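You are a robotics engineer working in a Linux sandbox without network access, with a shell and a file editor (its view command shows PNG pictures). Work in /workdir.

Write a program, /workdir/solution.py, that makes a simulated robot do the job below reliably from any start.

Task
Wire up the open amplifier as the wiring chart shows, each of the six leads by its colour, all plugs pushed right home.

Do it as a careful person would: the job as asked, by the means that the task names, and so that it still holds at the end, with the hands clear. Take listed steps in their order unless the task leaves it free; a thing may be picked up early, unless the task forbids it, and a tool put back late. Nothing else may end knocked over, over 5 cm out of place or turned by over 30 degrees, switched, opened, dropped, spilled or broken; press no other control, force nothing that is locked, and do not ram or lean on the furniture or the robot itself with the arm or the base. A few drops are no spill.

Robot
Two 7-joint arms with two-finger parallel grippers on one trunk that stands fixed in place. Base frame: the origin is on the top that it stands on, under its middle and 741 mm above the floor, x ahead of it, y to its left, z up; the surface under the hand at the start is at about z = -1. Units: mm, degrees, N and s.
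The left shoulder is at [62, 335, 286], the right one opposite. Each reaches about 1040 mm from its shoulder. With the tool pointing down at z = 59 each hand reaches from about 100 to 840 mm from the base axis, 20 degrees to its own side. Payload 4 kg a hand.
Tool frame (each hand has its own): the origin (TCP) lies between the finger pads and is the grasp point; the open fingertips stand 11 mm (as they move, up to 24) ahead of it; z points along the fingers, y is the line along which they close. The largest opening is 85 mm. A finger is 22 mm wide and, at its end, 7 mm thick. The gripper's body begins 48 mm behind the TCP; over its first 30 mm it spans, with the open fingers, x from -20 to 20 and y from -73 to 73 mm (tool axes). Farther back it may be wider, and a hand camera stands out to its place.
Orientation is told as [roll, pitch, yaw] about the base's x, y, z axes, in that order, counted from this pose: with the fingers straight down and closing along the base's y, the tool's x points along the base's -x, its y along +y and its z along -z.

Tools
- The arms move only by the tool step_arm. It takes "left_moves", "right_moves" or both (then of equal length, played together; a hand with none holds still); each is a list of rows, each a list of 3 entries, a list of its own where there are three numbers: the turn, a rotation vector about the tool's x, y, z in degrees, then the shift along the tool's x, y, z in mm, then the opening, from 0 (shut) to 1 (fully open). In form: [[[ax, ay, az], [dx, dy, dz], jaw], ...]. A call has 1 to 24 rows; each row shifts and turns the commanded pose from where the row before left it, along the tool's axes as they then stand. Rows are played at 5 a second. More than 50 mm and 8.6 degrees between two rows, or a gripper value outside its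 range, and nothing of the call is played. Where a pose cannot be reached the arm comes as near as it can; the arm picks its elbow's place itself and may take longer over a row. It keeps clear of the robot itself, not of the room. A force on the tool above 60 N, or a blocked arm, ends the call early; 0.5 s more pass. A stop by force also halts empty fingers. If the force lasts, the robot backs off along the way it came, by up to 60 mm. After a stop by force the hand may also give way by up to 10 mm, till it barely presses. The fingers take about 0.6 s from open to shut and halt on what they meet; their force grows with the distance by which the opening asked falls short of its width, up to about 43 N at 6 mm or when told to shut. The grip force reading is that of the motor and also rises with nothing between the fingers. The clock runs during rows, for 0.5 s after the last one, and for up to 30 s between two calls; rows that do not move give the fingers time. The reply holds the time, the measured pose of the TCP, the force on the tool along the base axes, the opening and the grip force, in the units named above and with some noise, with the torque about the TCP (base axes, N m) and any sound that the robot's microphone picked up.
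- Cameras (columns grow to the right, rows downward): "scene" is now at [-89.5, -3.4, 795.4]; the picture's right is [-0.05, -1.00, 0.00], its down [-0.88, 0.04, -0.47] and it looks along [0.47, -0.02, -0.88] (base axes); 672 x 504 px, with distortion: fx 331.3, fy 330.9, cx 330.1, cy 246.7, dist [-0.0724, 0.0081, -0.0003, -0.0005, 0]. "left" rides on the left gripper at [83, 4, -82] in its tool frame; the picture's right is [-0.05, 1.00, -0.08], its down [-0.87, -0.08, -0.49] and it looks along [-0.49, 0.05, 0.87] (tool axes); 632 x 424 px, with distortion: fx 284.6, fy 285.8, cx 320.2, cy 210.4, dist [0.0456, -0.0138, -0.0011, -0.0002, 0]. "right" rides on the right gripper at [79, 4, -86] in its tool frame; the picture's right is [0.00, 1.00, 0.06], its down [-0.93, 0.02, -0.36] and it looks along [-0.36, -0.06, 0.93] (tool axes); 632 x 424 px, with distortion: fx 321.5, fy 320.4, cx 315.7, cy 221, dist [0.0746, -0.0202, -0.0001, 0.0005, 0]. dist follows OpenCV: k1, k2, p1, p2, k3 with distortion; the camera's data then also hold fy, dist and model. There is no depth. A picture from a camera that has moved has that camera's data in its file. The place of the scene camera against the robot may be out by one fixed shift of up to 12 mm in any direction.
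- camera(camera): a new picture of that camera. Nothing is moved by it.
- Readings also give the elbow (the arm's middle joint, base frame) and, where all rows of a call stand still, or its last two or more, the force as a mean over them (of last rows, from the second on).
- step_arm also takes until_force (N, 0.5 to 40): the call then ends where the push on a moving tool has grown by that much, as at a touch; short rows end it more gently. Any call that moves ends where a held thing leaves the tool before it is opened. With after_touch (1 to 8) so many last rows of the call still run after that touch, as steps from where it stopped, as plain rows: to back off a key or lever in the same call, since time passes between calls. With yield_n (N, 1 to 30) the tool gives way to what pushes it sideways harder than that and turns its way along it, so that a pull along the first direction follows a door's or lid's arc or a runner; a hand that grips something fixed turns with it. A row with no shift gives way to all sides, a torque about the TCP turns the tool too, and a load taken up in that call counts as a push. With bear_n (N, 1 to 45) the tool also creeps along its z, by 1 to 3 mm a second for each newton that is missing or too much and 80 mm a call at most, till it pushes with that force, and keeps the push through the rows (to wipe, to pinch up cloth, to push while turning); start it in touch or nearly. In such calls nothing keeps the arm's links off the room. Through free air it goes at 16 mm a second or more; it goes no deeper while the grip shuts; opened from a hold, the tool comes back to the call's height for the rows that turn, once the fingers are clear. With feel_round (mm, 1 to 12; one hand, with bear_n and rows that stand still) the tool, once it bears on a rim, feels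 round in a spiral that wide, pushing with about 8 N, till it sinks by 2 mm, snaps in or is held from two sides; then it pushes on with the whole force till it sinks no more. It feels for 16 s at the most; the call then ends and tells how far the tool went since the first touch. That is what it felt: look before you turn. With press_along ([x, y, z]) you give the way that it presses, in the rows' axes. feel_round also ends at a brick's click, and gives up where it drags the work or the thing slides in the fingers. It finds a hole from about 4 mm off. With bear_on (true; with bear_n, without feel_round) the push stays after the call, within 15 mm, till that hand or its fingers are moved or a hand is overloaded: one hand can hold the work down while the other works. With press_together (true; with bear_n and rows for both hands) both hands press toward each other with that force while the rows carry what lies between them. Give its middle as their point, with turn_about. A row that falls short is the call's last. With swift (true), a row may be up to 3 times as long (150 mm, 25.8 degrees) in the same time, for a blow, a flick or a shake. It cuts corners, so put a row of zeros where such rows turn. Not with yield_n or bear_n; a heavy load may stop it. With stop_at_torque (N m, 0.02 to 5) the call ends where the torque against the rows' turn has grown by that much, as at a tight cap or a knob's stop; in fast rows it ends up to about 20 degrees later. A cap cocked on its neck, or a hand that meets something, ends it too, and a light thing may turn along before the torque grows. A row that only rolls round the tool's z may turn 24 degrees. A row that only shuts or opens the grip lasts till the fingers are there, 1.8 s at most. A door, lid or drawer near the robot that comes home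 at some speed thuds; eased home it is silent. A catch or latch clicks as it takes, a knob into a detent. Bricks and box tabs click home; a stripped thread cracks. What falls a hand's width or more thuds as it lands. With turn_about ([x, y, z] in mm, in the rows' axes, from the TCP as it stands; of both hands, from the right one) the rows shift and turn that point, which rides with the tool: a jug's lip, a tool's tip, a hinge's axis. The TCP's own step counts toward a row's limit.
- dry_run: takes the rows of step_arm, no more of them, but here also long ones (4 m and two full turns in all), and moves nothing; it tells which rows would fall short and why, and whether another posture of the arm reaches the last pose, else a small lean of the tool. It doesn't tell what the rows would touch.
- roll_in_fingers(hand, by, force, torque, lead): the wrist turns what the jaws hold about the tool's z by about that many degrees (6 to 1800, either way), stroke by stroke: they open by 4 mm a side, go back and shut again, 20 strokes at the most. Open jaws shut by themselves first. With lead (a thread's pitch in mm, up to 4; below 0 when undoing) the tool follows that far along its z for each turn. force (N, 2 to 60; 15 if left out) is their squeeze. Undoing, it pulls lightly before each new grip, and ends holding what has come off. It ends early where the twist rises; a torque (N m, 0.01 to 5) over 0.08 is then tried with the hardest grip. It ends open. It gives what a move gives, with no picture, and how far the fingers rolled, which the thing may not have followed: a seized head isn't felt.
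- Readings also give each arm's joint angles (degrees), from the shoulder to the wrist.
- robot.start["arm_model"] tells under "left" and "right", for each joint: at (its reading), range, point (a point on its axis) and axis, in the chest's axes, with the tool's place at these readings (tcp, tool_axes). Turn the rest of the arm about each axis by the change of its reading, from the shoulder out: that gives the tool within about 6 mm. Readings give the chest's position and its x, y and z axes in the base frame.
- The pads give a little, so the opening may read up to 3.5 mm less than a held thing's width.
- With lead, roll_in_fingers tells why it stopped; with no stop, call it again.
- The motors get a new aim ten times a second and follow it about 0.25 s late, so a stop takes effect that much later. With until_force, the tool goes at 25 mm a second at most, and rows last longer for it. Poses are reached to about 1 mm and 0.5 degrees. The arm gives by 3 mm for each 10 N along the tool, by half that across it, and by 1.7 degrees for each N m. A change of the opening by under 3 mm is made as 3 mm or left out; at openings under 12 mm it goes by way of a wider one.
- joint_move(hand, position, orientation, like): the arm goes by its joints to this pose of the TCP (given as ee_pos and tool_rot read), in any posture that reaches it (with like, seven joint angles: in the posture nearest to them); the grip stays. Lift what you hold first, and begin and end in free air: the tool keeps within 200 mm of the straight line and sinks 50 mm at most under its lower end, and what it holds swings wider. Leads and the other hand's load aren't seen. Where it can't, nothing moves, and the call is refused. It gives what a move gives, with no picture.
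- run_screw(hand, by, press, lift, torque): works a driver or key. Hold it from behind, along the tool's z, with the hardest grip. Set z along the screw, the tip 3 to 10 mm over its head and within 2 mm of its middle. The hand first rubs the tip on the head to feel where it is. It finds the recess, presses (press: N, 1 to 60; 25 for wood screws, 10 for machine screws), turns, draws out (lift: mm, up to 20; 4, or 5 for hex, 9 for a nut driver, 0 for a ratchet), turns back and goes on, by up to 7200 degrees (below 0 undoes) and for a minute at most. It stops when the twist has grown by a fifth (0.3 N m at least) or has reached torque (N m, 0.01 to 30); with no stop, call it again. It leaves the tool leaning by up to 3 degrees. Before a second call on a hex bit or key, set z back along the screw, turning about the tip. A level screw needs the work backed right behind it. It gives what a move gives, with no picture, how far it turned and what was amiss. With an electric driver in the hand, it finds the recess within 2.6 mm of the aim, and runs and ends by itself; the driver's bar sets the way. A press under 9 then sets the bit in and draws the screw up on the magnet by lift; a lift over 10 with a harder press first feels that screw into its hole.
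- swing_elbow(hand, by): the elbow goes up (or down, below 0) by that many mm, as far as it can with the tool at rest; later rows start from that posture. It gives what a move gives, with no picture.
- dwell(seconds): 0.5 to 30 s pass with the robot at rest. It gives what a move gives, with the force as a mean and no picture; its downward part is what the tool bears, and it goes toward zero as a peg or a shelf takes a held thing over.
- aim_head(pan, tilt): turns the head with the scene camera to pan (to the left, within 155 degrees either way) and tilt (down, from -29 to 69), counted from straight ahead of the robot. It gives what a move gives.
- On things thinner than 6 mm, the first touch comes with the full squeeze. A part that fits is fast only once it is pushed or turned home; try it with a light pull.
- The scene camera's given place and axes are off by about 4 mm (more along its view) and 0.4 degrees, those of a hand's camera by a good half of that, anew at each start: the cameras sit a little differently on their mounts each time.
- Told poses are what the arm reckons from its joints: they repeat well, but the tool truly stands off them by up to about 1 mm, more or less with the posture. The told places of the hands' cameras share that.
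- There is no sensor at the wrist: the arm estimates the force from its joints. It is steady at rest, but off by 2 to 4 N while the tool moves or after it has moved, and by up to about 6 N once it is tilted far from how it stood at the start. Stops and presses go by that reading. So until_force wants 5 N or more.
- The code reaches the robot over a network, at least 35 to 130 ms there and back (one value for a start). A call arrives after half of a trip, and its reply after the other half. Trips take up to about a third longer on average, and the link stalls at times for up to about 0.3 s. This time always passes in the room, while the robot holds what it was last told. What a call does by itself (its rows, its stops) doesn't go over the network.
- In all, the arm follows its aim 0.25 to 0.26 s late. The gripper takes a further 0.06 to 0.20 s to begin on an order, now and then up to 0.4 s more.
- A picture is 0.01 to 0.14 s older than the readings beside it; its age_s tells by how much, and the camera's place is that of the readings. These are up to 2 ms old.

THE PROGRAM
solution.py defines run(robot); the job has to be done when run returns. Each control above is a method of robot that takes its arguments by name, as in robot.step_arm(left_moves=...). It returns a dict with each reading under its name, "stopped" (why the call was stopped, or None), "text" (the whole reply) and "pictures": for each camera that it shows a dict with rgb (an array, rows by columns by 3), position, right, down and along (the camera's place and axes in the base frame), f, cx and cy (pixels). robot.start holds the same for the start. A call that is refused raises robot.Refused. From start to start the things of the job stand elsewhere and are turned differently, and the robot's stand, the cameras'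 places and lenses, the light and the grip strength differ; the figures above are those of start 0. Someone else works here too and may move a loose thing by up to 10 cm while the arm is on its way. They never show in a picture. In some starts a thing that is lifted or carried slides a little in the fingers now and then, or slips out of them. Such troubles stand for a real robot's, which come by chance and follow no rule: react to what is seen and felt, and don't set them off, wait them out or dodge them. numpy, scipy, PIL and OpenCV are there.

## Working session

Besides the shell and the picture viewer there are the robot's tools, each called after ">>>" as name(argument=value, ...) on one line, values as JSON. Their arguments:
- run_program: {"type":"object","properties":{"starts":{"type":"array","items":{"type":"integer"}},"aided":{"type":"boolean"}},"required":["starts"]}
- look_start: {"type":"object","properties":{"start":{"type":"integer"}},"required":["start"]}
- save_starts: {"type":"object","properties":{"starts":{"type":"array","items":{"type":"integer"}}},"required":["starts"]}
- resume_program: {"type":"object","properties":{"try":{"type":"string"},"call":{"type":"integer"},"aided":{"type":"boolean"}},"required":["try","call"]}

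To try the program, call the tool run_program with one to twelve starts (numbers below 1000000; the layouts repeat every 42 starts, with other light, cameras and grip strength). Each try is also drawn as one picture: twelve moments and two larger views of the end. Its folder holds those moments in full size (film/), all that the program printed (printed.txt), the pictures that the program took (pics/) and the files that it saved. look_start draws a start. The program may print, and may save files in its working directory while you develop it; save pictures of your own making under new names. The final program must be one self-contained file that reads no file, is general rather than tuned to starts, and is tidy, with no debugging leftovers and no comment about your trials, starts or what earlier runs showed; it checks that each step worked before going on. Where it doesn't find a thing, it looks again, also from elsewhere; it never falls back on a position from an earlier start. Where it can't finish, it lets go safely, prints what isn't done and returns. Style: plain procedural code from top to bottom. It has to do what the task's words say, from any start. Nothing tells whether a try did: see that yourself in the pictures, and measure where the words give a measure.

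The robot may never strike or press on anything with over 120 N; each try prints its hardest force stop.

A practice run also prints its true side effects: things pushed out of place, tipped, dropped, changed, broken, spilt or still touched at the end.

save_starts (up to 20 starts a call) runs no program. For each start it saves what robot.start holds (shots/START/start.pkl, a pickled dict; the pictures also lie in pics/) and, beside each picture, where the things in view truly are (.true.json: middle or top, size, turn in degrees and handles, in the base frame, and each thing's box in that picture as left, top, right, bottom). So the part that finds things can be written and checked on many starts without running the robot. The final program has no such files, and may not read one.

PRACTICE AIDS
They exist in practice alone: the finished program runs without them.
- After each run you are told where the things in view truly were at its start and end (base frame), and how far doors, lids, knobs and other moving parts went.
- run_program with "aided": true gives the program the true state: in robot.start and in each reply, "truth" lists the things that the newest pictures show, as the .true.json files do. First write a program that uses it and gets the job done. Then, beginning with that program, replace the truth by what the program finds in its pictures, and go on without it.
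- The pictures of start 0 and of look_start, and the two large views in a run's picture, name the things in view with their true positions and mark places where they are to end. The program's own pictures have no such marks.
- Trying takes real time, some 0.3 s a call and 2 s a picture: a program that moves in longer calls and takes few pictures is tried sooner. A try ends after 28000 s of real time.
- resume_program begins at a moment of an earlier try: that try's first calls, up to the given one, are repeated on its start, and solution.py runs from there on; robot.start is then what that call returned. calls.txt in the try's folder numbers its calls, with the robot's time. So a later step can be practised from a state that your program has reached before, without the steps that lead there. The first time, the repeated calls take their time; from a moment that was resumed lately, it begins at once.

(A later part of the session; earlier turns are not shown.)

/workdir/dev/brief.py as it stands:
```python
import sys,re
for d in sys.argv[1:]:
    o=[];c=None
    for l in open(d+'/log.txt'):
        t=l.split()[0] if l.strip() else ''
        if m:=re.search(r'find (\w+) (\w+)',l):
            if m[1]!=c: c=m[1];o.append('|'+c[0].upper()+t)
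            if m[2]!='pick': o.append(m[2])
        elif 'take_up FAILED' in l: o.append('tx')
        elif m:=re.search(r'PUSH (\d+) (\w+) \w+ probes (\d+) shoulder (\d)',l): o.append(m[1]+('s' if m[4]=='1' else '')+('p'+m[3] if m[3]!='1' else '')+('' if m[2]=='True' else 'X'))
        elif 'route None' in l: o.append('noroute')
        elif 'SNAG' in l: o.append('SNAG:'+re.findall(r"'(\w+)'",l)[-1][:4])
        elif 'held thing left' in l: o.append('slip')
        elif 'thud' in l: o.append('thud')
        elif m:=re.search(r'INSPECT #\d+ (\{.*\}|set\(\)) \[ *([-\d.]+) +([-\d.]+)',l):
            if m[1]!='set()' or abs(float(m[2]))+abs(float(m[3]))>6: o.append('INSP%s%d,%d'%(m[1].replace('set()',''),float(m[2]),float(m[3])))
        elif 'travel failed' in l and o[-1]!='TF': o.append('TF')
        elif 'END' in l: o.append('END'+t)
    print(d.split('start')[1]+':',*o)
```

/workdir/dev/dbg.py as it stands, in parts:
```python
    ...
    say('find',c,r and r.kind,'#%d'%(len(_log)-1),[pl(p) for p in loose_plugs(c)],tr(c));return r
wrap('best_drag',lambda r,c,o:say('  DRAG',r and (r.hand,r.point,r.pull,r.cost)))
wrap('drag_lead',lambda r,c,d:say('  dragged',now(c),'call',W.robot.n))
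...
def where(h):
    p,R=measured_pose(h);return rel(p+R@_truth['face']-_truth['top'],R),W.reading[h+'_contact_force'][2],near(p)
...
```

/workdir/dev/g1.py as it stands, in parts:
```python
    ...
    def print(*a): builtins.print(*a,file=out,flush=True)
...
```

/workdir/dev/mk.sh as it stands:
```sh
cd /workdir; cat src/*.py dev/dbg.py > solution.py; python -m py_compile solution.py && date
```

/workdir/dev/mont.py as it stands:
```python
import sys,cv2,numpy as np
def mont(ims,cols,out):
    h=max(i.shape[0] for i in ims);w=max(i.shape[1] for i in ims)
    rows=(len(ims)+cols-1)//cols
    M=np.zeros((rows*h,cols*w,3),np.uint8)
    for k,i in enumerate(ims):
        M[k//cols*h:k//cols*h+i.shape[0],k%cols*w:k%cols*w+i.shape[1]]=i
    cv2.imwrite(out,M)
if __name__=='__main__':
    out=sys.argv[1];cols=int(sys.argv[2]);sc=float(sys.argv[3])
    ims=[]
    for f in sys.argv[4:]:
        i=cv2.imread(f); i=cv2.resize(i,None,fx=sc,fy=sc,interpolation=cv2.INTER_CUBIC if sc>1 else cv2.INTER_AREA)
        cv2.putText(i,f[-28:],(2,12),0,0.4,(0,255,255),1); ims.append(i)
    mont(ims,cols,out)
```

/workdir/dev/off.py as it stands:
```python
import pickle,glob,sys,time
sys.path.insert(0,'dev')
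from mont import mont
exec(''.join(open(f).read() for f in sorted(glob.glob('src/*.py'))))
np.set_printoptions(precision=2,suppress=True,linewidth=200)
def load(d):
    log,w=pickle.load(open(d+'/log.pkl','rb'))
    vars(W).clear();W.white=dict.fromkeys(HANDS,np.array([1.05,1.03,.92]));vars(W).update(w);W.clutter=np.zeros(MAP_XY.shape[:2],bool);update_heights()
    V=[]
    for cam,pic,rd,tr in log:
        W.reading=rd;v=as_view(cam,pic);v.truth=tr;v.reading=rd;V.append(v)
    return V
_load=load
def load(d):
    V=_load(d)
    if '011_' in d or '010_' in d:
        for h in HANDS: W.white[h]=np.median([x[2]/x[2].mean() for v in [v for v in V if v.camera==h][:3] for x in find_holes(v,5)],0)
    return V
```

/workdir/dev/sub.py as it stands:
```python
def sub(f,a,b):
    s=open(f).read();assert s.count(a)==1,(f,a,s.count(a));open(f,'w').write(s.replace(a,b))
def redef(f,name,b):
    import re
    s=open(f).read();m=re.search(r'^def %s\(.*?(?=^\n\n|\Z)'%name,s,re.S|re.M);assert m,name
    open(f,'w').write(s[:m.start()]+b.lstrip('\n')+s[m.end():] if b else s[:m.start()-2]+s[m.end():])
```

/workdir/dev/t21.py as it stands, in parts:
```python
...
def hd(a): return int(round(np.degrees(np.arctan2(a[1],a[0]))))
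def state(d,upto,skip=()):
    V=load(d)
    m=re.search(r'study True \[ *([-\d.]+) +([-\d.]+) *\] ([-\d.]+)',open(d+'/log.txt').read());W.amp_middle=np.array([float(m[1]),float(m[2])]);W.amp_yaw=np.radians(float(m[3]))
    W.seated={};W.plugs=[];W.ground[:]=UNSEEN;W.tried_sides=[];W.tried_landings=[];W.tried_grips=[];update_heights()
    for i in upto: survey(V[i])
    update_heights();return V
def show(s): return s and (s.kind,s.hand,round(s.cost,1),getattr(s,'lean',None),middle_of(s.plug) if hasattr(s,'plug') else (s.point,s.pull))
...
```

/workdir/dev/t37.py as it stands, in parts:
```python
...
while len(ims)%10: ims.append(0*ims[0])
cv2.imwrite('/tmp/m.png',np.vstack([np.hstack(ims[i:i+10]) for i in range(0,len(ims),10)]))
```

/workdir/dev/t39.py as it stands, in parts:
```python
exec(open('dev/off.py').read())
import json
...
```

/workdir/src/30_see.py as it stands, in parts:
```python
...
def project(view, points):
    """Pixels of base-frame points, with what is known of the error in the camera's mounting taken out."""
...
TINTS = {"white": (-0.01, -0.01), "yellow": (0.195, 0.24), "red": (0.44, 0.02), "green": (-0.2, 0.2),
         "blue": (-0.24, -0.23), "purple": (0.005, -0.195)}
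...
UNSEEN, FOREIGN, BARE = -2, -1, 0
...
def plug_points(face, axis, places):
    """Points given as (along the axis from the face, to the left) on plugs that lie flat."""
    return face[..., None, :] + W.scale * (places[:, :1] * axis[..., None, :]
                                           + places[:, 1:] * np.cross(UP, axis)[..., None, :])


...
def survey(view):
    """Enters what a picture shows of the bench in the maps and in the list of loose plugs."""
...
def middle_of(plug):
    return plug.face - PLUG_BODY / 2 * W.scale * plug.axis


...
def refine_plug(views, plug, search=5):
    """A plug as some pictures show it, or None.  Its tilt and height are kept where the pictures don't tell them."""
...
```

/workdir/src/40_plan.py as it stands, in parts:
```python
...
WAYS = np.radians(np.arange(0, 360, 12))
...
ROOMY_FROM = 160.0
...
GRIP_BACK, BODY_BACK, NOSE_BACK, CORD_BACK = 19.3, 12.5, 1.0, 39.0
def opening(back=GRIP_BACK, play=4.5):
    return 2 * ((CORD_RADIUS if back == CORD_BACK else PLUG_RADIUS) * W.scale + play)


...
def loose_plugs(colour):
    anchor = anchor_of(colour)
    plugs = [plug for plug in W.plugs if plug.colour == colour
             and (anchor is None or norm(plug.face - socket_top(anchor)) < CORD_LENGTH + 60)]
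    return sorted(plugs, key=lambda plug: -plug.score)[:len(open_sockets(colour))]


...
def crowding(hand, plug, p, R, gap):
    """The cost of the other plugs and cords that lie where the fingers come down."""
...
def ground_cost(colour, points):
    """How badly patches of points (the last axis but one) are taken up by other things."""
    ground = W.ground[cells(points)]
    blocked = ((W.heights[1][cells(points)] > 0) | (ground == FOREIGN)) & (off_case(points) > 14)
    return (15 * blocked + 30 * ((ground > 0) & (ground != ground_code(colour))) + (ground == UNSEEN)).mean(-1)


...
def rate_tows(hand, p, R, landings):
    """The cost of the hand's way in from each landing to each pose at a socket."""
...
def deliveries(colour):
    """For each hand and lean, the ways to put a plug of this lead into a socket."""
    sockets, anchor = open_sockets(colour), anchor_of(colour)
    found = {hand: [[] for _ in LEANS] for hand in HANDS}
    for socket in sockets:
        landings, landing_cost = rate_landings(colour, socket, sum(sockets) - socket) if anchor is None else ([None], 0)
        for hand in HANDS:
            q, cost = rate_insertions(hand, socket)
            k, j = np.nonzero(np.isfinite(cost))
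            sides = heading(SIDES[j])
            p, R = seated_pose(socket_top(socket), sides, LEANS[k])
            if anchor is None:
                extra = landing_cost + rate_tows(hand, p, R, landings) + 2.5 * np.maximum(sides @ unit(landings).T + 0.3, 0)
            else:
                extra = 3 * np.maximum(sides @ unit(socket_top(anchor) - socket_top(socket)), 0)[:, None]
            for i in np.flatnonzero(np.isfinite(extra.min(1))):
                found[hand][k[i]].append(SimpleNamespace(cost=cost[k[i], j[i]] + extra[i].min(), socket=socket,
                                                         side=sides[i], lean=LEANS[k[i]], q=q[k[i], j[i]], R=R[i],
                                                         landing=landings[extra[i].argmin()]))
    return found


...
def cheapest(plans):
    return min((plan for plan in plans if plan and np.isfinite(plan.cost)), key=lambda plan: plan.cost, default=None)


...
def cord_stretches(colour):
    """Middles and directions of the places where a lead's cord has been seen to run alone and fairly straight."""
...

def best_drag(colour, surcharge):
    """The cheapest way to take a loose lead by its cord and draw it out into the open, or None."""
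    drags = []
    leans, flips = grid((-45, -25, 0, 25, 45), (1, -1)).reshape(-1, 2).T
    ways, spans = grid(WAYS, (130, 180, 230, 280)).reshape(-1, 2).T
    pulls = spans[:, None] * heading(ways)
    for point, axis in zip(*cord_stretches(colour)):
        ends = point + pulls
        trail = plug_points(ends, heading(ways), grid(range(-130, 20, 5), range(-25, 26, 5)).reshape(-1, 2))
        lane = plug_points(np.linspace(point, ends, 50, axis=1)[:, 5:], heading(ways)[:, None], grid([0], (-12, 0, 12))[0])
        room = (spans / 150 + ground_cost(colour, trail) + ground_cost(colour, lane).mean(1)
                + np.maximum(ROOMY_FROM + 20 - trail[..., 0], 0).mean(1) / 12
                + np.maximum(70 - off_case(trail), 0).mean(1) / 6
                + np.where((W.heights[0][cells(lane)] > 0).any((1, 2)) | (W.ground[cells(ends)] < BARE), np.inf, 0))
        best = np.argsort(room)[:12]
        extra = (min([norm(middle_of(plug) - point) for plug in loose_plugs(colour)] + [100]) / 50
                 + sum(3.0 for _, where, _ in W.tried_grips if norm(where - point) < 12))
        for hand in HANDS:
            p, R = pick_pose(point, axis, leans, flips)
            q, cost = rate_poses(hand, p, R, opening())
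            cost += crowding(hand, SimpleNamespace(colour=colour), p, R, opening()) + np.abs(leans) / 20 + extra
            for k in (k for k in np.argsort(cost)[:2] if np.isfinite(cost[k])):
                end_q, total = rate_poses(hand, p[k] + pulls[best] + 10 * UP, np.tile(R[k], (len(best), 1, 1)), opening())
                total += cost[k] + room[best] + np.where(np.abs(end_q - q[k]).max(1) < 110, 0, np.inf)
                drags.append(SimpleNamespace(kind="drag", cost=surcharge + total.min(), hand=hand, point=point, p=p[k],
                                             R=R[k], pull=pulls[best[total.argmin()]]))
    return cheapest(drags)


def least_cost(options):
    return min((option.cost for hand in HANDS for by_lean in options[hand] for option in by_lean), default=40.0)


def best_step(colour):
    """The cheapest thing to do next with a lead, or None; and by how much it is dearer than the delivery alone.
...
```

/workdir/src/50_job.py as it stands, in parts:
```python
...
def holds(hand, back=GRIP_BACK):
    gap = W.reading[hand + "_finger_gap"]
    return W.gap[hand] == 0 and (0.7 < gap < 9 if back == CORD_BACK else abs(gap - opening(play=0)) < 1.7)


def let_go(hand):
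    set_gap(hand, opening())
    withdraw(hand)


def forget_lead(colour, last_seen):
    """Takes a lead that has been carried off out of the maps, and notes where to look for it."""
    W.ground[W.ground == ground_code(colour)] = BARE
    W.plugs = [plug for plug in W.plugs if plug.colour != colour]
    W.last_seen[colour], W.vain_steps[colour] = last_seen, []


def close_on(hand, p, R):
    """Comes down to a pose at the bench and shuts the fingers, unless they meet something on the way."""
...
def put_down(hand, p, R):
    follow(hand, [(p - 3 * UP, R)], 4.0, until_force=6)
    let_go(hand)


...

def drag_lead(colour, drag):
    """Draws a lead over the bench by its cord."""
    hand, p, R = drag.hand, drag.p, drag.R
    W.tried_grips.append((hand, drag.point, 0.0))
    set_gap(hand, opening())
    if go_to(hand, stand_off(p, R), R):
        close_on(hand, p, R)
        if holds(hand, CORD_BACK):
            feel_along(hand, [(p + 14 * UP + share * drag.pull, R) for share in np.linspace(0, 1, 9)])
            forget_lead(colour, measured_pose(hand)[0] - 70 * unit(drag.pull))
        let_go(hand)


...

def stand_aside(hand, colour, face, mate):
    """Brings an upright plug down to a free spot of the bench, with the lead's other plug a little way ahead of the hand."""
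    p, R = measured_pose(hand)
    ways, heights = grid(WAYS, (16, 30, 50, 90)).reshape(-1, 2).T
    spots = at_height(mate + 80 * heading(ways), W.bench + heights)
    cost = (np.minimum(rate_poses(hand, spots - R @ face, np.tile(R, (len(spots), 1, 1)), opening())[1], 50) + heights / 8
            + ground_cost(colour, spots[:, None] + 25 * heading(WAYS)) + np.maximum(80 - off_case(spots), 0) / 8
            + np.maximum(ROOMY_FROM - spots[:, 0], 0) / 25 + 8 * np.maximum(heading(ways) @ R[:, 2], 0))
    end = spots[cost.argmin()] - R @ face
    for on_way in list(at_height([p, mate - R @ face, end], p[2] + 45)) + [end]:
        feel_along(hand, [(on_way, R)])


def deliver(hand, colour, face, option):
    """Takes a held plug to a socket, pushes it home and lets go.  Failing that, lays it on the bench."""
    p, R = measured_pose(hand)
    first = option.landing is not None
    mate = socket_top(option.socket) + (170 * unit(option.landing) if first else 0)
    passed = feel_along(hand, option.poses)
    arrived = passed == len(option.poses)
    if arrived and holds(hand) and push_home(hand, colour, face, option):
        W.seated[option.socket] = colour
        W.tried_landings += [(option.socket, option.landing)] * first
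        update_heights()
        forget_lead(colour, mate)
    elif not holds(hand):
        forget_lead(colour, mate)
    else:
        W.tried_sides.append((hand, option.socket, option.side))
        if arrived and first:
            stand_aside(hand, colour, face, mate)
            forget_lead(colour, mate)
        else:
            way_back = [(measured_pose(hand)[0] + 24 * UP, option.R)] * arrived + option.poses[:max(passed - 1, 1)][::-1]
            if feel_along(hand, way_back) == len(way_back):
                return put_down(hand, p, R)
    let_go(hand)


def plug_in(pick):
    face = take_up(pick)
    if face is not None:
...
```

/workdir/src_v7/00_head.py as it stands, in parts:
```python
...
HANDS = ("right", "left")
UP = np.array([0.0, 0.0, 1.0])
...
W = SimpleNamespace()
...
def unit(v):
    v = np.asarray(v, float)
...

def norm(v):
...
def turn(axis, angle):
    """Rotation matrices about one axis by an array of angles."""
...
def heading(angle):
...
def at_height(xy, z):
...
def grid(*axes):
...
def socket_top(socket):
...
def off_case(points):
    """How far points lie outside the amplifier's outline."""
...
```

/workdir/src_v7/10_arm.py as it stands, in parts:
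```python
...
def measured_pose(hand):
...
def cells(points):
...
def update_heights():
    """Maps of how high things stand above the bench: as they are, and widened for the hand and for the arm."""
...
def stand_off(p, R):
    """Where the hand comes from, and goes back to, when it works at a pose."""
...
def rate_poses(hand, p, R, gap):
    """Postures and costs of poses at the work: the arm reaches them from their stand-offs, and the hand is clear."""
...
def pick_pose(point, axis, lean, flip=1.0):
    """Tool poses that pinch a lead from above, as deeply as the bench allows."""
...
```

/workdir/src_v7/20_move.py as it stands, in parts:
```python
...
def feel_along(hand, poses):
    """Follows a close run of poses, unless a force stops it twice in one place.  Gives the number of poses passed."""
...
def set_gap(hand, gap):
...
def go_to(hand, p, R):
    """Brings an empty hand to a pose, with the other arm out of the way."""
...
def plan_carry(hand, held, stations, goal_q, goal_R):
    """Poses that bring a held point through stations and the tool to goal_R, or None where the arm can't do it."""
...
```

```bash
cd /workdir; python - <<'E'
exec(open('dev/sub.py').read())
redef('src/40_plan.py','best_drag','''def best_drag(colour, surcharge):
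    """The cheapest way to take a loose lead and draw it out into the open, or None.
    It is taken by its cord, or askew by a plug, which then turns between the pads."""
    drags = []
    leans, flips = grid((-45, -25, 0, 25, 45), (1, -1)).reshape(-1, 2).T
    ways, spans = grid(WAYS, (130, 180, 230, 280)).reshape(-1, 2).T
    pulls = spans[:, None] * heading(ways)
    holds_at = [(SimpleNamespace(colour=colour), point, axis, opening()) for point, axis in zip(*cord_stretches(colour))]
    holds_at += [(plug, middle_of(plug), axis, opening(play=14)) for plug in loose_plugs(colour)
                 for axis in turn(UP, (-0.9, -0.45, 0.45, 0.9)) @ unit(plug.axis * [1, 1, 0])]
    for part, point, axis, gap in holds_at:
        ends = point + pulls
        trail = plug_points(ends, heading(ways), grid(range(-130, 20, 5), range(-25, 26, 5)).reshape(-1, 2))
        lane = plug_points(np.linspace(point, ends, 50, axis=1)[:, 5:], heading(ways)[:, None], grid([0], (-12, 0, 12))[0])
        room = (spans / 150 + ground_cost(colour, trail) + ground_cost(colour, lane).mean(1)
                + np.maximum(ROOMY_FROM + 20 - trail[..., 0], 0).mean(1) / 12
                + np.maximum(70 - off_case(trail), 0).mean(1) / 6
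                + np.where((W.heights[0][cells(lane)] > 0).any((1, 2)) | (W.ground[cells(ends)] < BARE), np.inf, 0))
        best = np.argsort(room)[:12]
        extra = (min([norm(middle_of(plug) - point) for plug in loose_plugs(colour)] + [100]) / 50
                 + sum(3.0 for _, where, _ in W.tried_grips if norm(where - point) < 12))
        for hand in HANDS:
            p, R = pick_pose(point, axis, leans, flips)
            q, cost = rate_poses(hand, p, R, gap)
            cost += crowding(hand, part, p, R, gap) + np.abs(leans) / 20 + extra
            for k in (k for k in np.argsort(cost)[:2] if np.isfinite(cost[k])):
                end_q, total = rate_poses(hand, p[k] + pulls[best] + 10 * UP, np.tile(R[k], (len(best), 1, 1)), opening())
                total += cost[k] + room[best] + np.where(np.abs(end_q - q[k]).max(1) < 110, 0, np.inf)
                drags.append(SimpleNamespace(kind="drag", cost=surcharge + total.min(), hand=hand, point=point, p=p[k],
                                             R=R[k], gap=gap, pull=pulls[best[total.argmin()]]))
    return cheapest(drags)
''')
redef('src/50_job.py','drag_lead','''def drag_lead(colour, drag):
    """Draws a lead over the bench."""
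    hand, p, R = drag.hand, drag.p, drag.R
    W.tried_grips.append((hand, drag.point, 0.0))
    set_gap(hand, drag.gap)
    if go_to(hand, stand_off(p, R), R):
        close_on(hand, p, R)
        if holds(hand) or holds(hand, CORD_BACK):
            feel_along(hand, [(p + 14 * UP + share * drag.pull, R) for share in np.linspace(0, 1, 9)])
            forget_lead(colour, measured_pose(hand)[0] - 70 * unit(drag.pull))
        let_go(hand)
''')
redef('src/50_job.py','stand_aside','''def stand_aside(hand, colour, face, mate):
    """Brings an upright plug down to a free spot of the bench, with its mate a little way ahead of the hand."""
    p, R = measured_pose(hand)
    here = p + R @ face
    ways, heights = grid(WAYS, (16, 30, 50, 80)).reshape(-1, 2).T
    spots = at_height(mate + 80 * heading(ways), W.bench + heights)
    q, cost = rate_poses(hand, spots - R @ face, np.tile(R, (len(spots), 1, 1)), opening())
    cost += (heights / 8 + ground_cost(colour, spots[:, None] + 25 * heading(WAYS))
             + np.maximum(80 - off_case(spots), 0) / 8 + np.maximum(ROOMY_FROM - spots[:, 0], 0) / 25
             + 8 * np.maximum(heading(ways) @ R[:, 2], 0))
    for i in (i for i in np.argsort(cost)[:12] if np.isfinite(cost[i])):
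        poses = plan_carry(hand, face, ((here, 0), (at_height(spots[i], here[2]), 1), (spots[i], 1)), q[i], R)
        if poses:
            feel_along(hand, poses)
            return
''')
sub('src/50_job.py','''        if arrived and first:
            stand_aside(hand, colour, face, mate)
            forget_lead(colour, mate)
        else:
            way_back = [(measured_pose(hand)[0] + 24 * UP, option.R)] * arrived + option.poses[:max(passed - 1, 1)][::-1]
            if feel_along(hand, way_back) == len(way_back):
                return put_down(hand, p, R)
''','''        way_back = [(measured_pose(hand)[0] + 24 * UP, option.R)] * arrived + option.poses[:max(passed - 1, 1)][::-1]
        if arrived and first:
            feel_along(hand, way_back[:6])
            stand_aside(hand, colour, face, mate)
            forget_lead(colour, mate)
        elif feel_along(hand, way_back) == len(way_back):
            return put_down(hand, p, R)
''')
sub('src/50_job.py','''def let_go(hand):
    set_gap(hand, opening())
''','''def let_go(hand):
    set_gap(hand, max(opening(), W.reading[hand + "_finger_gap"] + 6 * (W.gap[hand] == 0)))
''')
sub('src/40_plan.py','''                extra = landing_cost + rate_tows(hand, p, R, landings) + 2.5 * np.maximum(sides @ unit(landings).T + 0.3, 0)
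''','''                extra = (landing_cost + rate_tows(hand, p, R, landings)
                         + 2.5 * np.maximum(sides @ unit(landings).T + 0.3, 0))
''')
E
cat > dev/t41.py <<'E'
__name__='x'
exec(open('dev/t21.py').read())
def case(d,pics,seated,c):
    V=state(d,[]);W.seated={s:k for k in seated for s in W.wiring[k]};update_heights()
    for i in pics: survey(V[i])
    for k in seated: forget_lead(k,0)
    update_heights();W.vain_steps={k:[] for k in TINTS}
    fresh=loose_plugs(c);W.plugs=[p for p in W.plugs if p.colour!=c]+list(filter(None,[refine_plug([V[pics[-1]]],p) for p in fresh]))
    t=time.time();s,e=best_step(c);print(d,pics[-1],[(middle_of(p).round(),hd(p.axis)) for p in loose_plugs(c)],'\n   ',show(s),getattr(s,'back',0),getattr(s,'flip',0),s and s.gap,round(e,1),s.kind=='move' and s.onward[0][0],round(time.time()-t))
for n in (50,61,63,68,75): case('runs/032_start32',[6,7,8,12,13,14,n],['yellow','white'],'red')
for n in (134,137,162,165): case('runs/032_start75',[6,7,8,12,13,14,n],['yellow','white','red'],'green')
for n in (100,104,111): case('runs/032_start36',[4,5,6,10,11,12,n],['yellow','white','red','green','blue'],'purple')
E
python dev/t41.py
```

```text
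runs/032_start32 50 [(array([ 260., -338.,   -1.]), -141), (array([ 264., -323.,   -1.]), -171)] 
    ('move', 'left', np.float64(17.9), np.float64(25.0), array([ 259.67, -338.29,   -1.06])) 1.0 1.0 21.189600927674768 11.6 [ 172.29 -451.25   19.59] 6
runs/032_start32 61 [] 
    ('drag', 'right', np.float64(20.8), None, (array([ 265.18, -467.82,   -5.66]), array([ 18.82, 179.01,   0.  ]))) 0 0 21.189600927674768 14.6 False 4
runs/032_start32 63 [(array([ 216., -321.,   -1.]), -161), (array([ 227., -305.,   -1.]), 154)] 
    ('move', 'left', np.float64(16.2), np.float64(25.0), array([ 215.59, -321.07,   -1.06])) 1.0 1.0 21.189600927674768 9.9 [ 430.39 -406.05   19.59] 6
runs/032_start32 68 [] 
    ('drag', 'right', np.float64(20.5), None, (array([ 272.71, -436.1 ,   -5.66]), array([-13.59, 129.29,   0.  ]))) 0 0 21.189600927674768 14.3 False 4
runs/032_start32 75 [] 
    ('drag', 'right', np.float64(20.5), None, (array([ 254.98, -408.29,   -5.66]), array([ 13.59, 129.29,   0.  ]))) 0 0 21.189600927674768 14.2 False 4
runs/032_start75 134 [(array([292.,  45.,  -2.]), 51), (array([276.,  34.,  -2.]), 68)] 
    ('move', 'left', np.float64(23.3), np.float64(25.0), array([292.45,  44.81,  -2.35])) 1.0 1.0 21.543399229429397 9.9 [430.23   8.57  18.13] 6
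runs/032_start75 137 [(array([496.,   2.,  -2.]), 34), (array([478.,   4.,  -2.]), 75)] 
    ('move', 'left', np.float64(24.7), np.float64(45.0), array([495.97,   1.71,  -2.35])) 1.0 1.0 21.543399229429397 11.1 [332.39  60.6   16.57] 5
runs/032_start75 162 [(array([467., -89.,  -2.]), 63), (array([ 475., -104.,   -2.]), 18)] 
    ('drag', 'left', np.float64(26.3), None, (array([ 393.31, -136.15,   -7.12]), array([-118.76,   52.88,    0.  ]))) 0 0 21.543399229429397 12.8 False 7
runs/032_start75 165 [(array([ 359., -159.,   -2.]), 63), (array([ 367., -174.,   -2.]), 18)] 
    ('move', 'left', np.float64(25.3), np.float64(25.0), array([ 359.23, -159.14,   -2.35])) 1.0 1.0 21.543399229429397 11.8 [418.03   7.52  18.13] 5
runs/032_start36 100 [(array([480., -59.,   1.]), 62), (array([486., -81.,   1.]), 40)] 
    ('move', 'left', np.float64(14.8), np.float64(20.0), array([479.58, -58.74,   0.7 ])) 1.0 -1.0 21.292365528195273 8.9 [363.49   7.67  21.2 ] 6
runs/032_start36 104 [(array([618., -79.,   1.]), 55), (array([621., -99.,   1.]), 15)] 
    ('drag', 'right', np.float64(19.4), None, (array([ 557.03, -127.38,   -3.95]), array([-118.76,  -52.88,    0.  ]))) 0 0 21.292365528195273 12.5 False 7
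runs/032_start36 111 [(array([509., -41.,   1.]), 45), (array([507., -62.,   1.]), -1)] 
    ('drag', 'left', np.float64(17.5), None, (array([460.  , -73.4 ,  -3.95]), array([ -40.17, -123.64,    0.  ]))) 0 0 21.292365528195273 12.1 False 7
```

```bash
cd /workdir; cp -r src src_v8; sed -i "s/(r.hand,r.point,r.pull,r.cost)/(r.hand,r.point,r.pull,round(r.gap),round(r.cost,1))/" dev/dbg.py; sh dev/mk.sh; ls runs | sed 's/.*start//' | sort -nu | awk '$1>41' | tr '\n' ' '
```

```text
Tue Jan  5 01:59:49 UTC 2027
42 43 44 45 46 47 48 49 50 51 52 53 54 55 56 57 58 59 60 61 75 84 89 90 92 95 96 97 99 100 102 103 126 129 132 133 134 136 
```

>>> run_program(starts=[158,159,162,176,165,152,153,32], aided=true)

```text
start 158: the program ran to its end; ended at 1886 s after 1009 calls; force stops 0; side effects: none; picture: runs/033_start158/film.png
truly, at the start (base frame, mm): yellow lead middle [159.0, 296.0, -4.0]; yellow plug middle [155.0, 212.0, -1.0], turned -151.0 degrees; yellow plug middle [212.0, 245.0, -1.0], turned -149.0 degrees; red lead middle [147.0, -279.0, -3.0]; red plug middle [170.0, -205.0, -1.0], turned -16.0 degrees; red plug middle [128.0, -217.0, -1.0], turned 1.0 degrees; white lead middle [289.0, 282.0, -4.0]; white plug middle [280.0, 201.0, -1.0], turned 16.0 degrees; white plug middle [312.0, 211.0, -1.0], turned 161.0 degrees; green lead middle [364.0, -297.0, -4.0]; green plug middle [312.0, -237.0, -1.0], turned -164.0 degrees; green plug middle [348.0, -220.0, -1.0], turned 36.0 degrees; blue lead middle [348.0, 286.0, -4.0]; blue plug middle [349.0, 190.0, -1.0], turned -15.0 degrees; blue plug middle [421.0, 278.0, -1.0], turned -125.0 degrees; purple lead middle [448.0, -276.0, -4.0]
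truly, at the end (base frame, mm): yellow lead middle [287.0, 50.0, 68.0]; yellow plug middle [298.0, 76.0, 45.0], turned -119.0 degrees; yellow plug middle [310.0, 21.0, 45.0], turned 176.0 degrees; red lead middle [299.0, -7.0, 82.0]; red plug middle [273.0, -56.0, 45.0], turned 7.0 degrees; red plug middle [320.0, -26.0, 45.0], turned 74.0 degrees; white lead middle [204.0, 86.0, 94.0]; white plug middle [209.0, 91.0, 43.0], turned -105.0 degrees; white plug middle [222.0, 31.0, 43.0], turned 29.0 degrees; green lead middle [257.0, -47.0, 107.0]; green plug middle [232.0, -66.0, 43.0], turned 42.0 degrees; green plug middle [232.0, -11.0, 43.0], turned -106.0 degrees; blue lead middle [287.0, -107.0, 110.0]; blue plug middle [332.0, -79.0, 45.0], turned 40.0 degrees; blue plug middle [252.0, -102.0, 45.0], turned 150.0 degrees; purple lead middle [290.0, -124.0, 60.0]

start 159: the program ran to its end; ended at 2849 s after 1587 calls; force stops 0; side effects: none; picture: runs/033_start159/film.png
truly, at the start (base frame, mm): yellow lead middle [88.0, 541.0, -5.0]; red lead middle [99.0, 24.0, -5.0]; red plug middle [88.0, 91.0, -2.0], turned -56.0 degrees; red plug middle [185.0, 72.0, -2.0], turned -10.0 degrees; white lead middle [255.0, 581.0, -5.0]; white plug middle [286.0, 497.0, -2.0], turned 51.0 degrees; white plug middle [329.0, 559.0, -2.0], turned 167.0 degrees; green lead middle [260.0, -25.0, -2.0]; green plug middle [295.0, 51.0, -1.0], turned -178.0 degrees; green plug middle [276.0, 40.0, -2.0], turned 172.0 degrees; blue lead middle [401.0, 553.0, -5.0]; blue plug middle [335.0, 514.0, -2.0], turned -31.0 degrees; blue plug middle [396.0, 463.0, -2.0], turned 154.0 degrees; purple lead middle [385.0, -79.0, -5.0]; purple plug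 middle [353.0, 16.0, -2.0], turned 179.0 degrees; purple plug middle [438.0, -36.0, -2.0], turned -179.0 degrees
truly, at the end (base frame, mm): yellow lead middle [327.0, 324.0, 50.0]; yellow plug middle [342.0, 341.0, 46.0], turned 156.0 degrees; yellow plug middle [339.0, 282.0, 47.0], turned -167.0 degrees; red lead middle [322.0, 201.0, 71.0]; red plug middle [336.0, 233.0, 47.0], turned 95.0 degrees; red plug middle [280.0, 215.0, 47.0], turned -158.0 degrees; white lead middle [227.0, 340.0, 75.0]; white plug middle [257.0, 380.0, 44.0], turned 84.0 degrees; white plug middle [254.0, 317.0, 44.0], turned -62.0 degrees; green lead middle [217.0, 250.0, 73.0]; green plug middle [237.0, 218.0, 44.0], turned 174.0 degrees; green plug middle [251.0, 272.0, 45.0], turned -25.0 degrees; blue lead middle [274.0, 160.0, 85.0]; blue plug middle [246.0, 176.0, 46.0], turned -48.0 degrees; purple lead middle [268.0, 153.0, 102.0]; purple plug middle [244.0, 135.0, 47.0], turned 105.0 degrees

start 162: the program ran to its end; ended at 1924 s after 1069 calls; force stops 0; side effects: none; picture: runs/033_start162/film.png
truly, at the start (base frame, mm): yellow lead middle [97.0, 481.0, -3.0]; red lead middle [225.0, -90.0, -3.0]; red plug middle [164.0, -71.0, 0.0], turned 32.0 degrees; red plug middle [173.0, -21.0, 0.0], turned 64.0 degrees; white lead middle [358.0, 480.0, -3.0]; white plug middle [306.0, 418.0, 0.0], turned 158.0 degrees; white plug middle [397.0, 396.0, 0.0], turned 74.0 degrees; green lead middle [369.0, -71.0, -2.0]; green plug middle [333.0, 7.0, 0.0], turned -143.0 degrees; green plug middle [324.0, -40.0, 0.0], turned 24.0 degrees; blue lead middle [487.0, 515.0, -3.0]; blue plug middle [433.0, 477.0, 0.0], turned 170.0 degrees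; blue plug middle [482.0, 424.0, 0.0], turned 140.0 degrees; purple lead middle [432.0, -119.0, -3.0]; purple plug middle [487.0, -81.0, 1.0], turned -127.0 degrees; purple plug middle [480.0, -59.0, 0.0], turned -27.0 degrees
truly, at the end (base frame, mm): yellow lead middle [373.0, 271.0, 89.0]; yellow plug middle [343.0, 281.0, 47.0], turned -158.0 degrees; yellow plug middle [340.0, 223.0, 47.0], turned -85.0 degrees; red lead middle [290.0, 153.0, 90.0]; red plug middle [337.0, 175.0, 47.0], turned -57.0 degrees; red plug middle [283.0, 158.0, 47.0], turned 119.0 degrees; white lead middle [272.0, 274.0, 68.0]; white plug middle [257.0, 257.0, 45.0], turned -145.0 degrees; white plug middle [260.0, 318.0, 45.0], turned 59.0 degrees; green lead middle [253.0, 186.0, 67.0]; green plug middle [255.0, 213.0, 45.0], turned 124.0 degrees; green plug middle [241.0, 160.0, 45.0], turned 41.0 degrees; blue lead middle [271.0, 112.0, 81.0]; blue plug middle [250.0, 119.0, 47.0], turned -63.0 degrees; blue plug middle [334.0, 120.0, 47.0], turned 36.0 degrees; purple lead middle [288.0, 98.0, 59.0]

start 176: the program ran to its end; ended at 1571 s after 880 calls; force stops 0; side effects: none; picture: runs/033_start176/film.png
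truly, at the start (base frame, mm): yellow lead middle [78.0, 662.0, 0.0]; yellow plug middle [58.0, 590.0, 4.0], turned 15.0 degrees; yellow plug middle [132.0, 589.0, 4.0], turned -147.0 degrees; red lead middle [165.0, 137.0, 0.0]; red plug middle [124.0, 215.0, 4.0], turned -175.0 degrees; red plug middle [229.0, 204.0, 4.0], turned -29.0 degrees; white lead middle [346.0, 768.0, 0.0]; white plug middle [299.0, 720.0, 4.0], turned -24.0 degrees; white plug middle [322.0, 679.0, 4.0], turned 156.0 degrees; green lead middle [349.0, 102.0, 1.0]; green plug middle [283.0, 154.0, 4.0], turned 55.0 degrees; green plug middle [322.0, 176.0, 4.0], turned 23.0 degrees; blue lead middle [453.0, 781.0, 0.0]; blue plug middle [416.0, 750.0, 4.0], turned -173.0 degrees; blue plug middle [444.0, 681.0, 4.0], turned 152.0 degrees; purple lead middle [390.0, 110.0, 2.0]
truly, at the end (base frame, mm): yellow lead middle [355.0, 483.0, 85.0]; yellow plug middle [342.0, 470.0, 57.0], turned 159.0 degrees; yellow plug middle [338.0, 534.0, 57.0], turned 148.0 degrees; red lead middle [331.0, 386.0, 74.0]; red plug middle [286.0, 389.0, 57.0], turned -168.0 degrees; red plug middle [345.0, 416.0, 57.0], turned -83.0 degrees; white lead middle [244.0, 509.0, 71.0]; white plug middle [245.0, 497.0, 57.0], turned 107.0 degrees; white plug middle [241.0, 566.0, 54.0], turned 78.0 degrees; green lead middle [234.0, 391.0, 84.0]; green plug middle [239.0, 386.0, 54.0], turned 120.0 degrees; green plug middle [248.0, 447.0, 54.0], turned -88.0 degrees; blue lead middle [281.0, 338.0, 95.0]; blue plug middle [255.0, 342.0, 57.0], turned -83.0 degrees; blue plug middle [349.0, 354.0, 57.0], turned 66.0 degrees; purple lead middle [310.0, 306.0, 128.0]

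start 165: the program ran to its end; ended at 2137 s after 1150 calls; force stops 0; side effects: none; picture: runs/033_start165/film.png
truly, at the start (base frame, mm): yellow lead middle [157.0, 213.0, -2.0]; yellow plug middle [109.0, 143.0, 2.0], turned -8.0 degrees; yellow plug middle [205.0, 140.0, 2.0], turned -169.0 degrees; red lead middle [196.0, -273.0, -2.0]; red plug middle [146.0, -216.0, 2.0], turned 5.0 degrees; red plug middle [223.0, -189.0, 2.0], turned 6.0 degrees; white lead middle [295.0, 377.0, -2.0]; white plug middle [286.0, 286.0, 2.0], turned 28.0 degrees; white plug middle [350.0, 336.0, 2.0], turned -12.0 degrees; green lead middle [341.0, -217.0, -2.0]; green plug middle [277.0, -188.0, 2.0], turned 30.0 degrees; green plug middle [315.0, -129.0, 2.0], turned 40.0 degrees; blue lead middle [425.0, 317.0, -2.0]; blue plug middle [398.0, 237.0, 2.0], turned -165.0 degrees; blue plug middle [501.0, 265.0, 2.0], turned -147.0 degrees; purple lead middle [417.0, -257.0, -2.0]
truly, at the end (base frame, mm): yellow lead middle [392.0, 92.0, 97.0]; yellow plug middle [381.0, 141.0, 47.0], turned -128.0 degrees; yellow plug middle [386.0, 87.0, 47.0], turned -2.0 degrees; red lead middle [343.0, 52.0, 61.0]; red plug middle [390.0, 41.0, 47.0], turned 164.0 degrees; red plug middle [341.0, 16.0, 47.0], turned 120.0 degrees; white lead middle [327.0, 145.0, 96.0]; white plug middle [297.0, 167.0, 45.0], turned 75.0 degrees; white plug middle [303.0, 108.0, 45.0], turned 1.0 degrees; green lead middle [295.0, 26.0, 60.0]; green plug middle [300.0, 13.0, 45.0], turned 157.0 degrees; green plug middle [306.0, 65.0, 48.0], turned -170.0 degrees; blue lead middle [356.0, 10.0, 102.0]; blue plug middle [395.0, -13.0, 47.0], turned -75.0 degrees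; blue plug middle [315.0, -25.0, 47.0], turned -10.0 degrees; purple lead middle [335.0, -63.0, 107.0]

start 152: the program ran to its end; ended at 2032 s after 1042 calls; force stops 0; side effects: none; picture: runs/033_start152/film.png
truly, at the start (base frame, mm): yellow lead middle [153.0, 341.0, -3.0]; yellow plug middle [130.0, 280.0, 1.0], turned -24.0 degrees; yellow plug middle [190.0, 267.0, 1.0], turned -166.0 degrees; red lead middle [200.0, -234.0, -3.0]; red plug middle [161.0, -193.0, 1.0], turned 41.0 degrees; red plug middle [149.0, -164.0, 1.0], turned 55.0 degrees; white lead middle [205.0, 370.0, -3.0]; white plug middle [261.0, 311.0, 1.0], turned 63.0 degrees; white plug middle [279.0, 357.0, 1.0], turned -101.0 degrees; green lead middle [332.0, -230.0, -3.0]; green plug middle [334.0, -138.0, 1.0], turned 156.0 degrees; green plug middle [385.0, -184.0, 1.0], turned -22.0 degrees; blue lead middle [418.0, 387.0, -3.0]; blue plug middle [375.0, 325.0, 1.0], turned -7.0 degrees; blue plug middle [406.0, 313.0, 1.0], turned 137.0 degrees; purple lead middle [458.0, -193.0, -3.0]
truly, at the end (base frame, mm): yellow lead middle [380.0, 175.0, 92.0]; yellow plug middle [356.0, 134.0, 46.0], turned -145.0 degrees; yellow plug middle [346.0, 188.0, 47.0], turned -145.0 degrees; red lead middle [316.0, 81.0, 70.0]; red plug middle [317.0, 60.0, 46.0], turned 62.0 degrees; white lead middle [298.0, 170.0, 68.0]; white plug middle [271.0, 147.0, 44.0], turned -138.0 degrees; white plug middle [260.0, 205.0, 44.0], turned -141.0 degrees; green lead middle [297.0, 92.0, 110.0]; green plug middle [277.0, 52.0, 44.0], turned 89.0 degrees; green plug middle [279.0, 105.0, 44.0], turned -32.0 degrees; blue lead middle [319.0, 13.0, 84.0];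 blue plug middle [295.0, 16.0, 46.0], turned -51.0 degrees; blue plug middle [374.0, 36.0, 46.0], turned 64.0 degrees; purple lead middle [335.0, -35.0, 100.0]; purple plug middle [381.0, -4.0, 46.0], turned 140.0 degrees

start 153: the program ran to its end; ended at 2276 s after 1109 calls; force stops 0; side effects: none; picture: runs/033_start153/film.png
truly, at the start (base frame, mm): yellow lead middle [214.0, 341.0, 1.0]; yellow plug middle [251.0, 272.0, 5.0], turned 38.0 degrees; yellow plug middle [209.0, 277.0, 5.0], turned -163.0 degrees; red lead middle [144.0, -212.0, 1.0]; red plug middle [143.0, -124.0, 5.0], turned 174.0 degrees; red plug middle [206.0, -169.0, 5.0], turned -22.0 degrees; white lead middle [384.0, 377.0, 1.0]; white plug middle [310.0, 363.0, 5.0], turned 125.0 degrees; white plug middle [362.0, 278.0, 5.0], turned 151.0 degrees; green lead middle [283.0, -246.0, 1.0]; green plug middle [228.0, -171.0, 5.0], turned -161.0 degrees; green plug middle [309.0, -173.0, 5.0], turned 177.0 degrees; blue lead middle [500.0, 394.0, 1.0]; blue plug middle [430.0, 353.0, 5.0], turned -49.0 degrees; blue plug middle [479.0, 317.0, 5.0], turned 142.0 degrees; purple lead middle [364.0, -234.0, 1.0]
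truly, at the end (base frame, mm): yellow lead middle [328.0, 117.0, 77.0]; yellow plug middle [309.0, 109.0, 54.0], turned 166.0 degrees; yellow plug middle [311.0, 169.0, 53.0], turned -139.0 degrees; red lead middle [246.0, 60.0, 82.0]; red plug middle [251.0, 40.0, 53.0], turned 139.0 degrees; red plug middle [307.0, 60.0, 53.0], turned 111.0 degrees; white lead middle [248.0, 162.0, 90.0]; white plug middle [222.0, 143.0, 51.0], turned 135.0 degrees; white plug middle [224.0, 207.0, 51.0], turned -22.0 degrees; green lead middle [194.0, 87.0, 87.0]; green plug middle [221.0, 97.0, 51.0], turned -161.0 degrees; green plug middle [207.0, 42.0, 51.0], turned -73.0 degrees; blue lead middle [250.0, 35.0, 91.0]; blue plug middle [218.0, -1.0, 54.0], turned -128.0 degrees; blue plug middle [306.0, 2.0, 53.0], turned -31.0 degrees; purple lead middle [252.0, -72.0, 92.0]

start 32: the program ran to its end; ended at 2032 s after 950 calls; force stops 0; side effects: none; picture: runs/033_start32/film.png
truly, at the start (base frame, mm): yellow lead middle [159.0, 296.0, -4.0]; yellow plug middle [155.0, 212.0, -1.0], turned -151.0 degrees; yellow plug middle [212.0, 245.0, -1.0], turned -149.0 degrees; red lead middle [147.0, -279.0, -3.0]; red plug middle [170.0, -205.0, -1.0], turned -16.0 degrees; red plug middle [128.0, -217.0, -1.0], turned 1.0 degrees; white lead middle [289.0, 282.0, -4.0]; white plug middle [280.0, 201.0, -1.0], turned 16.0 degrees; white plug middle [312.0, 211.0, -1.0], turned 161.0 degrees; green lead middle [364.0, -297.0, -4.0]; green plug middle [312.0, -237.0, -1.0], turned -164.0 degrees; green plug middle [348.0, -220.0, -1.0], turned 36.0 degrees; blue lead middle [348.0, 286.0, -4.0]; blue plug middle [349.0, 190.0, -1.0], turned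 -15.0 degrees; blue plug middle [421.0, 278.0, -1.0], turned -125.0 degrees; purple lead middle [448.0, -276.0, -4.0]
truly, at the end (base frame, mm): yellow lead middle [286.0, 72.0, 80.0]; yellow plug middle [310.0, 21.0, 45.0], turned -69.0 degrees; yellow plug middle [298.0, 76.0, 45.0], turned -118.0 degrees; red lead middle [294.0, -37.0, 59.0]; red plug middle [273.0, -57.0, 45.0], turned -7.0 degrees; white lead middle [226.0, 87.0, 93.0]; white plug middle [209.0, 91.0, 43.0], turned -114.0 degrees; white plug middle [222.0, 31.0, 43.0], turned -80.0 degrees; green lead middle [265.0, -46.0, 92.0]; green plug middle [232.0, -66.0, 43.0], turned 44.0 degrees; green plug middle [232.0, -11.0, 43.0], turned -142.0 degrees; blue lead middle [281.0, -96.0, 113.0]; blue plug middle [252.0, -102.0, 45.0], turned -10.0 degrees; blue plug middle [332.0, -79.0, 46.0], turned -42.0 degrees; purple lead middle [286.0, -129.0, 65.0]; purple plug middle [260.0, -141.0, 45.0], turned 176.0 degrees
```

```bash
cd /workdir; python dev/brief.py runs/033_*; grep -B7 "PUSH 1 True" runs/033_start176/log.txt | cut -c1-420; grep -B7 "PUSH 2 " runs/033_start165/log.txt | grep -v "sight\|probe \|heard"| cut -c1-420
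```

```text
152: |Y144 move noroute noroute noroute drag noroute noroute 7 8s |R735 4 9s |G975 3s 2 |W1198 move 0 SNAG:deli 1p3 |B1543 5s move 10 |P1829 6 11 END2032
153: |Y108 move drag None |R263 move 4 9 |G549 2 3 |W772 0 1 |B989 5s pull 10 5s |P1353 6 11p0X move thud 11 |Y1722 None move tx drag drag move 7 move 8p0X 8 END2276
158: |Y120 move slip 7 move 8X 8 |W529 move 0 1 |R791 move move 4 9sp3 |G1113 2sX 2s 3 |B1462 10 5 |P1693 11 6 END1886
159: |Y115 8 pull slip 8 pull 8 7p2 |W560 0 move move move move pull 0 1 |R1054 move 4p2 move pull 4 move move 9sp11X pull 4 tx 9sp8 |G1942 move slip 2 move move move move 3 |B2375 5 10p2 |P2633 6 11 END2849
162: |Y116 8 7s |W343 0 pull 0 1s |R697 4 move move move slip 9sX 9s |G1163 2 3 |B1366 5s move slip 10 |P1621 move 11 move 6 END1924
165: |Y127 move 7 8 |R400 move 4 9s |G721 2sX 3sp8X 3 pull 3 move move 2s |W1405 1 0p0X 0 |B1700 5 10 |P1944 6 11 END2137
176: |R106 4 9 |G337 2 3 |Y574 8s pull 7 8 |W883 0 1s |B1087 5 move 10p2 |P1376 6 11 END1571
32: |Y122 move 7 8 |W449 0 1 |R645 move drag drag drag drag drag drag drag drag move 4 9 |G1366 2 3s |B1592 5 10 |P1835 11 6 END2032
 1038 1966     probe [ 0.5 -0.  10.3] 2.3 ([245.0, 497.0, 66.0], 1)
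 1046 1983     bear 21.0 False [-0.7 -0.3  0.5] 23.4 ([245.0, 497.0, 56.0], 1) | 0.4,9.6,3,1 0.6,7.4,3,1 0.5,5.6,3,1 0.4,4.9,6,1 0.5,4.4,9,1 0.3,3.4,11,0 -0.3,3.0,14,1 -0.0,1.5,15,1 -0.1,1.1,20,1 -0.7,0.5,22,1
 1055 2009     touch 14 [-7.7 -0.3 30.9] 6.6 ([245.0, 497.0, 57.0], 1)
 1058 2021   heard snap
 1059 2021     bear 26.0 True [-8.4  0.5 29.3] 27.5 ([246.0, 497.0, 56.0], 2) | -0.6,0.5,-2,2 -8.3,30.8,10,1 -8.3,30.7,16,1 -8.5,30.1,22,1 -8.1,30.0,23,1 -8.4,29.3,27,2!
 1062 2031     finish False True | -8.7,29.0,32,2 -6.8,29.4,4,2 -6.7,30.2,0,2 -8.2,30.5,0,2
 1062 2032     GAP #78 -0.0 ([245.0, 497.0, 56.0], 2) 10.59
 1062 2032   PUSH 1 True left probes 1 shoulder 1 lean 35.0 tip 0.09 err (array([ 0., -0., 10.]), 1, 2) call 575
  806 1526     bear 32.0 True [-9.7  0.6 16.6] 25.3 ([308.0, 66.0, 46.0], 2) | -0.5,0.7,2,1 -10.9,22.3,6,2 -10.5,20.2,5,2 -10.7,18.7,7,2 -10.7,18.4,10,2 -10.7,18.1,14,2 -10.6,17.8,18,2 -10.3,17.5,22,2 -9.7,16.6,25,2!
  809 1532     finish False True | -9.7,16.6,28,2 -9.6,16.6,33,2 -10.0,16.7,11,3 -9.9,16.7,1,3
  809 1533     GAP #53 2.2 ([308.0, 66.0, 46.0], 3) 7.96
  813 1541   take_standing True 12.0
  815 1549   pull_out True 12.0
  815 1549   PUSH 2 False right probes 1 shoulder 1 lean 55.0 tip 0.97 err (array([  0.,  -0., -16.]), 0, 4) call 412
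--
 1362 2421     bear 21.0 False [-0.2  0.   1.5] 21.4 ([306.0, 65.0, 46.0], 1) | -0.3,9.8,2,0 -0.2,8.6,4,0 -0.3,6.3,4,0 -0.3,5.9,7,0 -0.4,5.1,11,0 -0.3,4.6,12,0 -0.2,4.2,14,1 -0.4,2.9,15,1 -0.2,1.6,17,1 -0.2,1.5,21,1
 1373 2451     touch 14 [-9.1  0.7 22.4] 2.9 ([306.0, 65.0, 48.0], 1)
 1378 2471     bear 26.0 True [-9.4  1.2 20. ] 26.8 ([307.0, 66.0, 45.0], 2) | -0.5,2.8,6,0 -0.5,2.8,0,0 -9.2,22.4,5,1 -9.2,22.5,9,1 -9.1,22.5,13,1 -9.7,21.4,16,2 -9.7,21.5,20,1 -9.7,21.1,24,2 -9.4,20.0,25,2!
 1381 2479     finish False True | -9.3,19.8,31,2 -9.3,19.7,6,1 -9.1,19.6,0,0
 1381 2480     GAP #88 -0.0 ([306.0, 65.0, 45.0], 0) 7.64
 1381 2480   PUSH 2 True right probes 1 shoulder 1 lean 40.0 tip 1.01 err (array([ 0., -0., 10.]), 0, 0) call 728
```

```bash
cd /workdir; cat > dev/zoom.py <<'E'
exec(open('dev/off.py').read())
ims=[]
for spec in sys.argv[1:]:
    d,s,*ns=spec.split(':');V=load('runs/'+d);top=socket_top(int(s))
    for n in ns:
        v=V[int(n)];c=project(v,top+8*UP);k=300/(v.focal[0]*62/norm(v.place-top))
        im=cv2.warpAffine(v.rgb,np.array([[k,0,150-k*c[0]],[0,k,150-k*c[1]]]),(300,300),flags=cv2.INTER_CUBIC)
        im=np.clip(im*1.15,0,255).astype(np.uint8)[...,::-1]
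        if v.axes[1,2]>0: im=im[::-1,::-1]
        im=im.copy();t=min([(norm(np.array(x['centre'])-top),x['centre'][2]) for x in v.truth or [] if 'plug' in x['name']],default=(0,0))
        cv2.putText(im,'%s:%s z%d'%(d[9:],n,t[1]),(2,14),0,0.5,(0,255,255),1);ims.append(im)
mont(ims,min(len(ims),5),'/tmp/m.png')
E
python dev/zoom.py 033_start176:1:76:77:78:79:-1 033_start165:2:53:87:88:89:95
python - <<'E'
exec(open('dev/off.py').read())
V=load('runs/033_start165');top=socket_top(2)
print([(i,[int(x['centre'][2]) for x in V[i].truth or [] if x['name']=='green plug' and norm(np.array(x['centre'])-top)<20]) for i in range(88,len(V),2)])
E
```

```text
[(88, [45]), (90, [47]), (92, [47]), (94, [47]), (96, [47]), (98, [47]), (100, [47]), (102, [47]), (104, [47]), (106, [47]), (108, [47]), (110, [47]), (112, [47]), (114, [47]), (116, [47]), (118, [47]), (120, [47]), (122, [47]), (124, [47]), (126, [47]), (128, [47]), (130, [47]), (132, [47]), (134, [47]), (136, [47]), (138, [47]), (140, [48]), (142, [48])]
```

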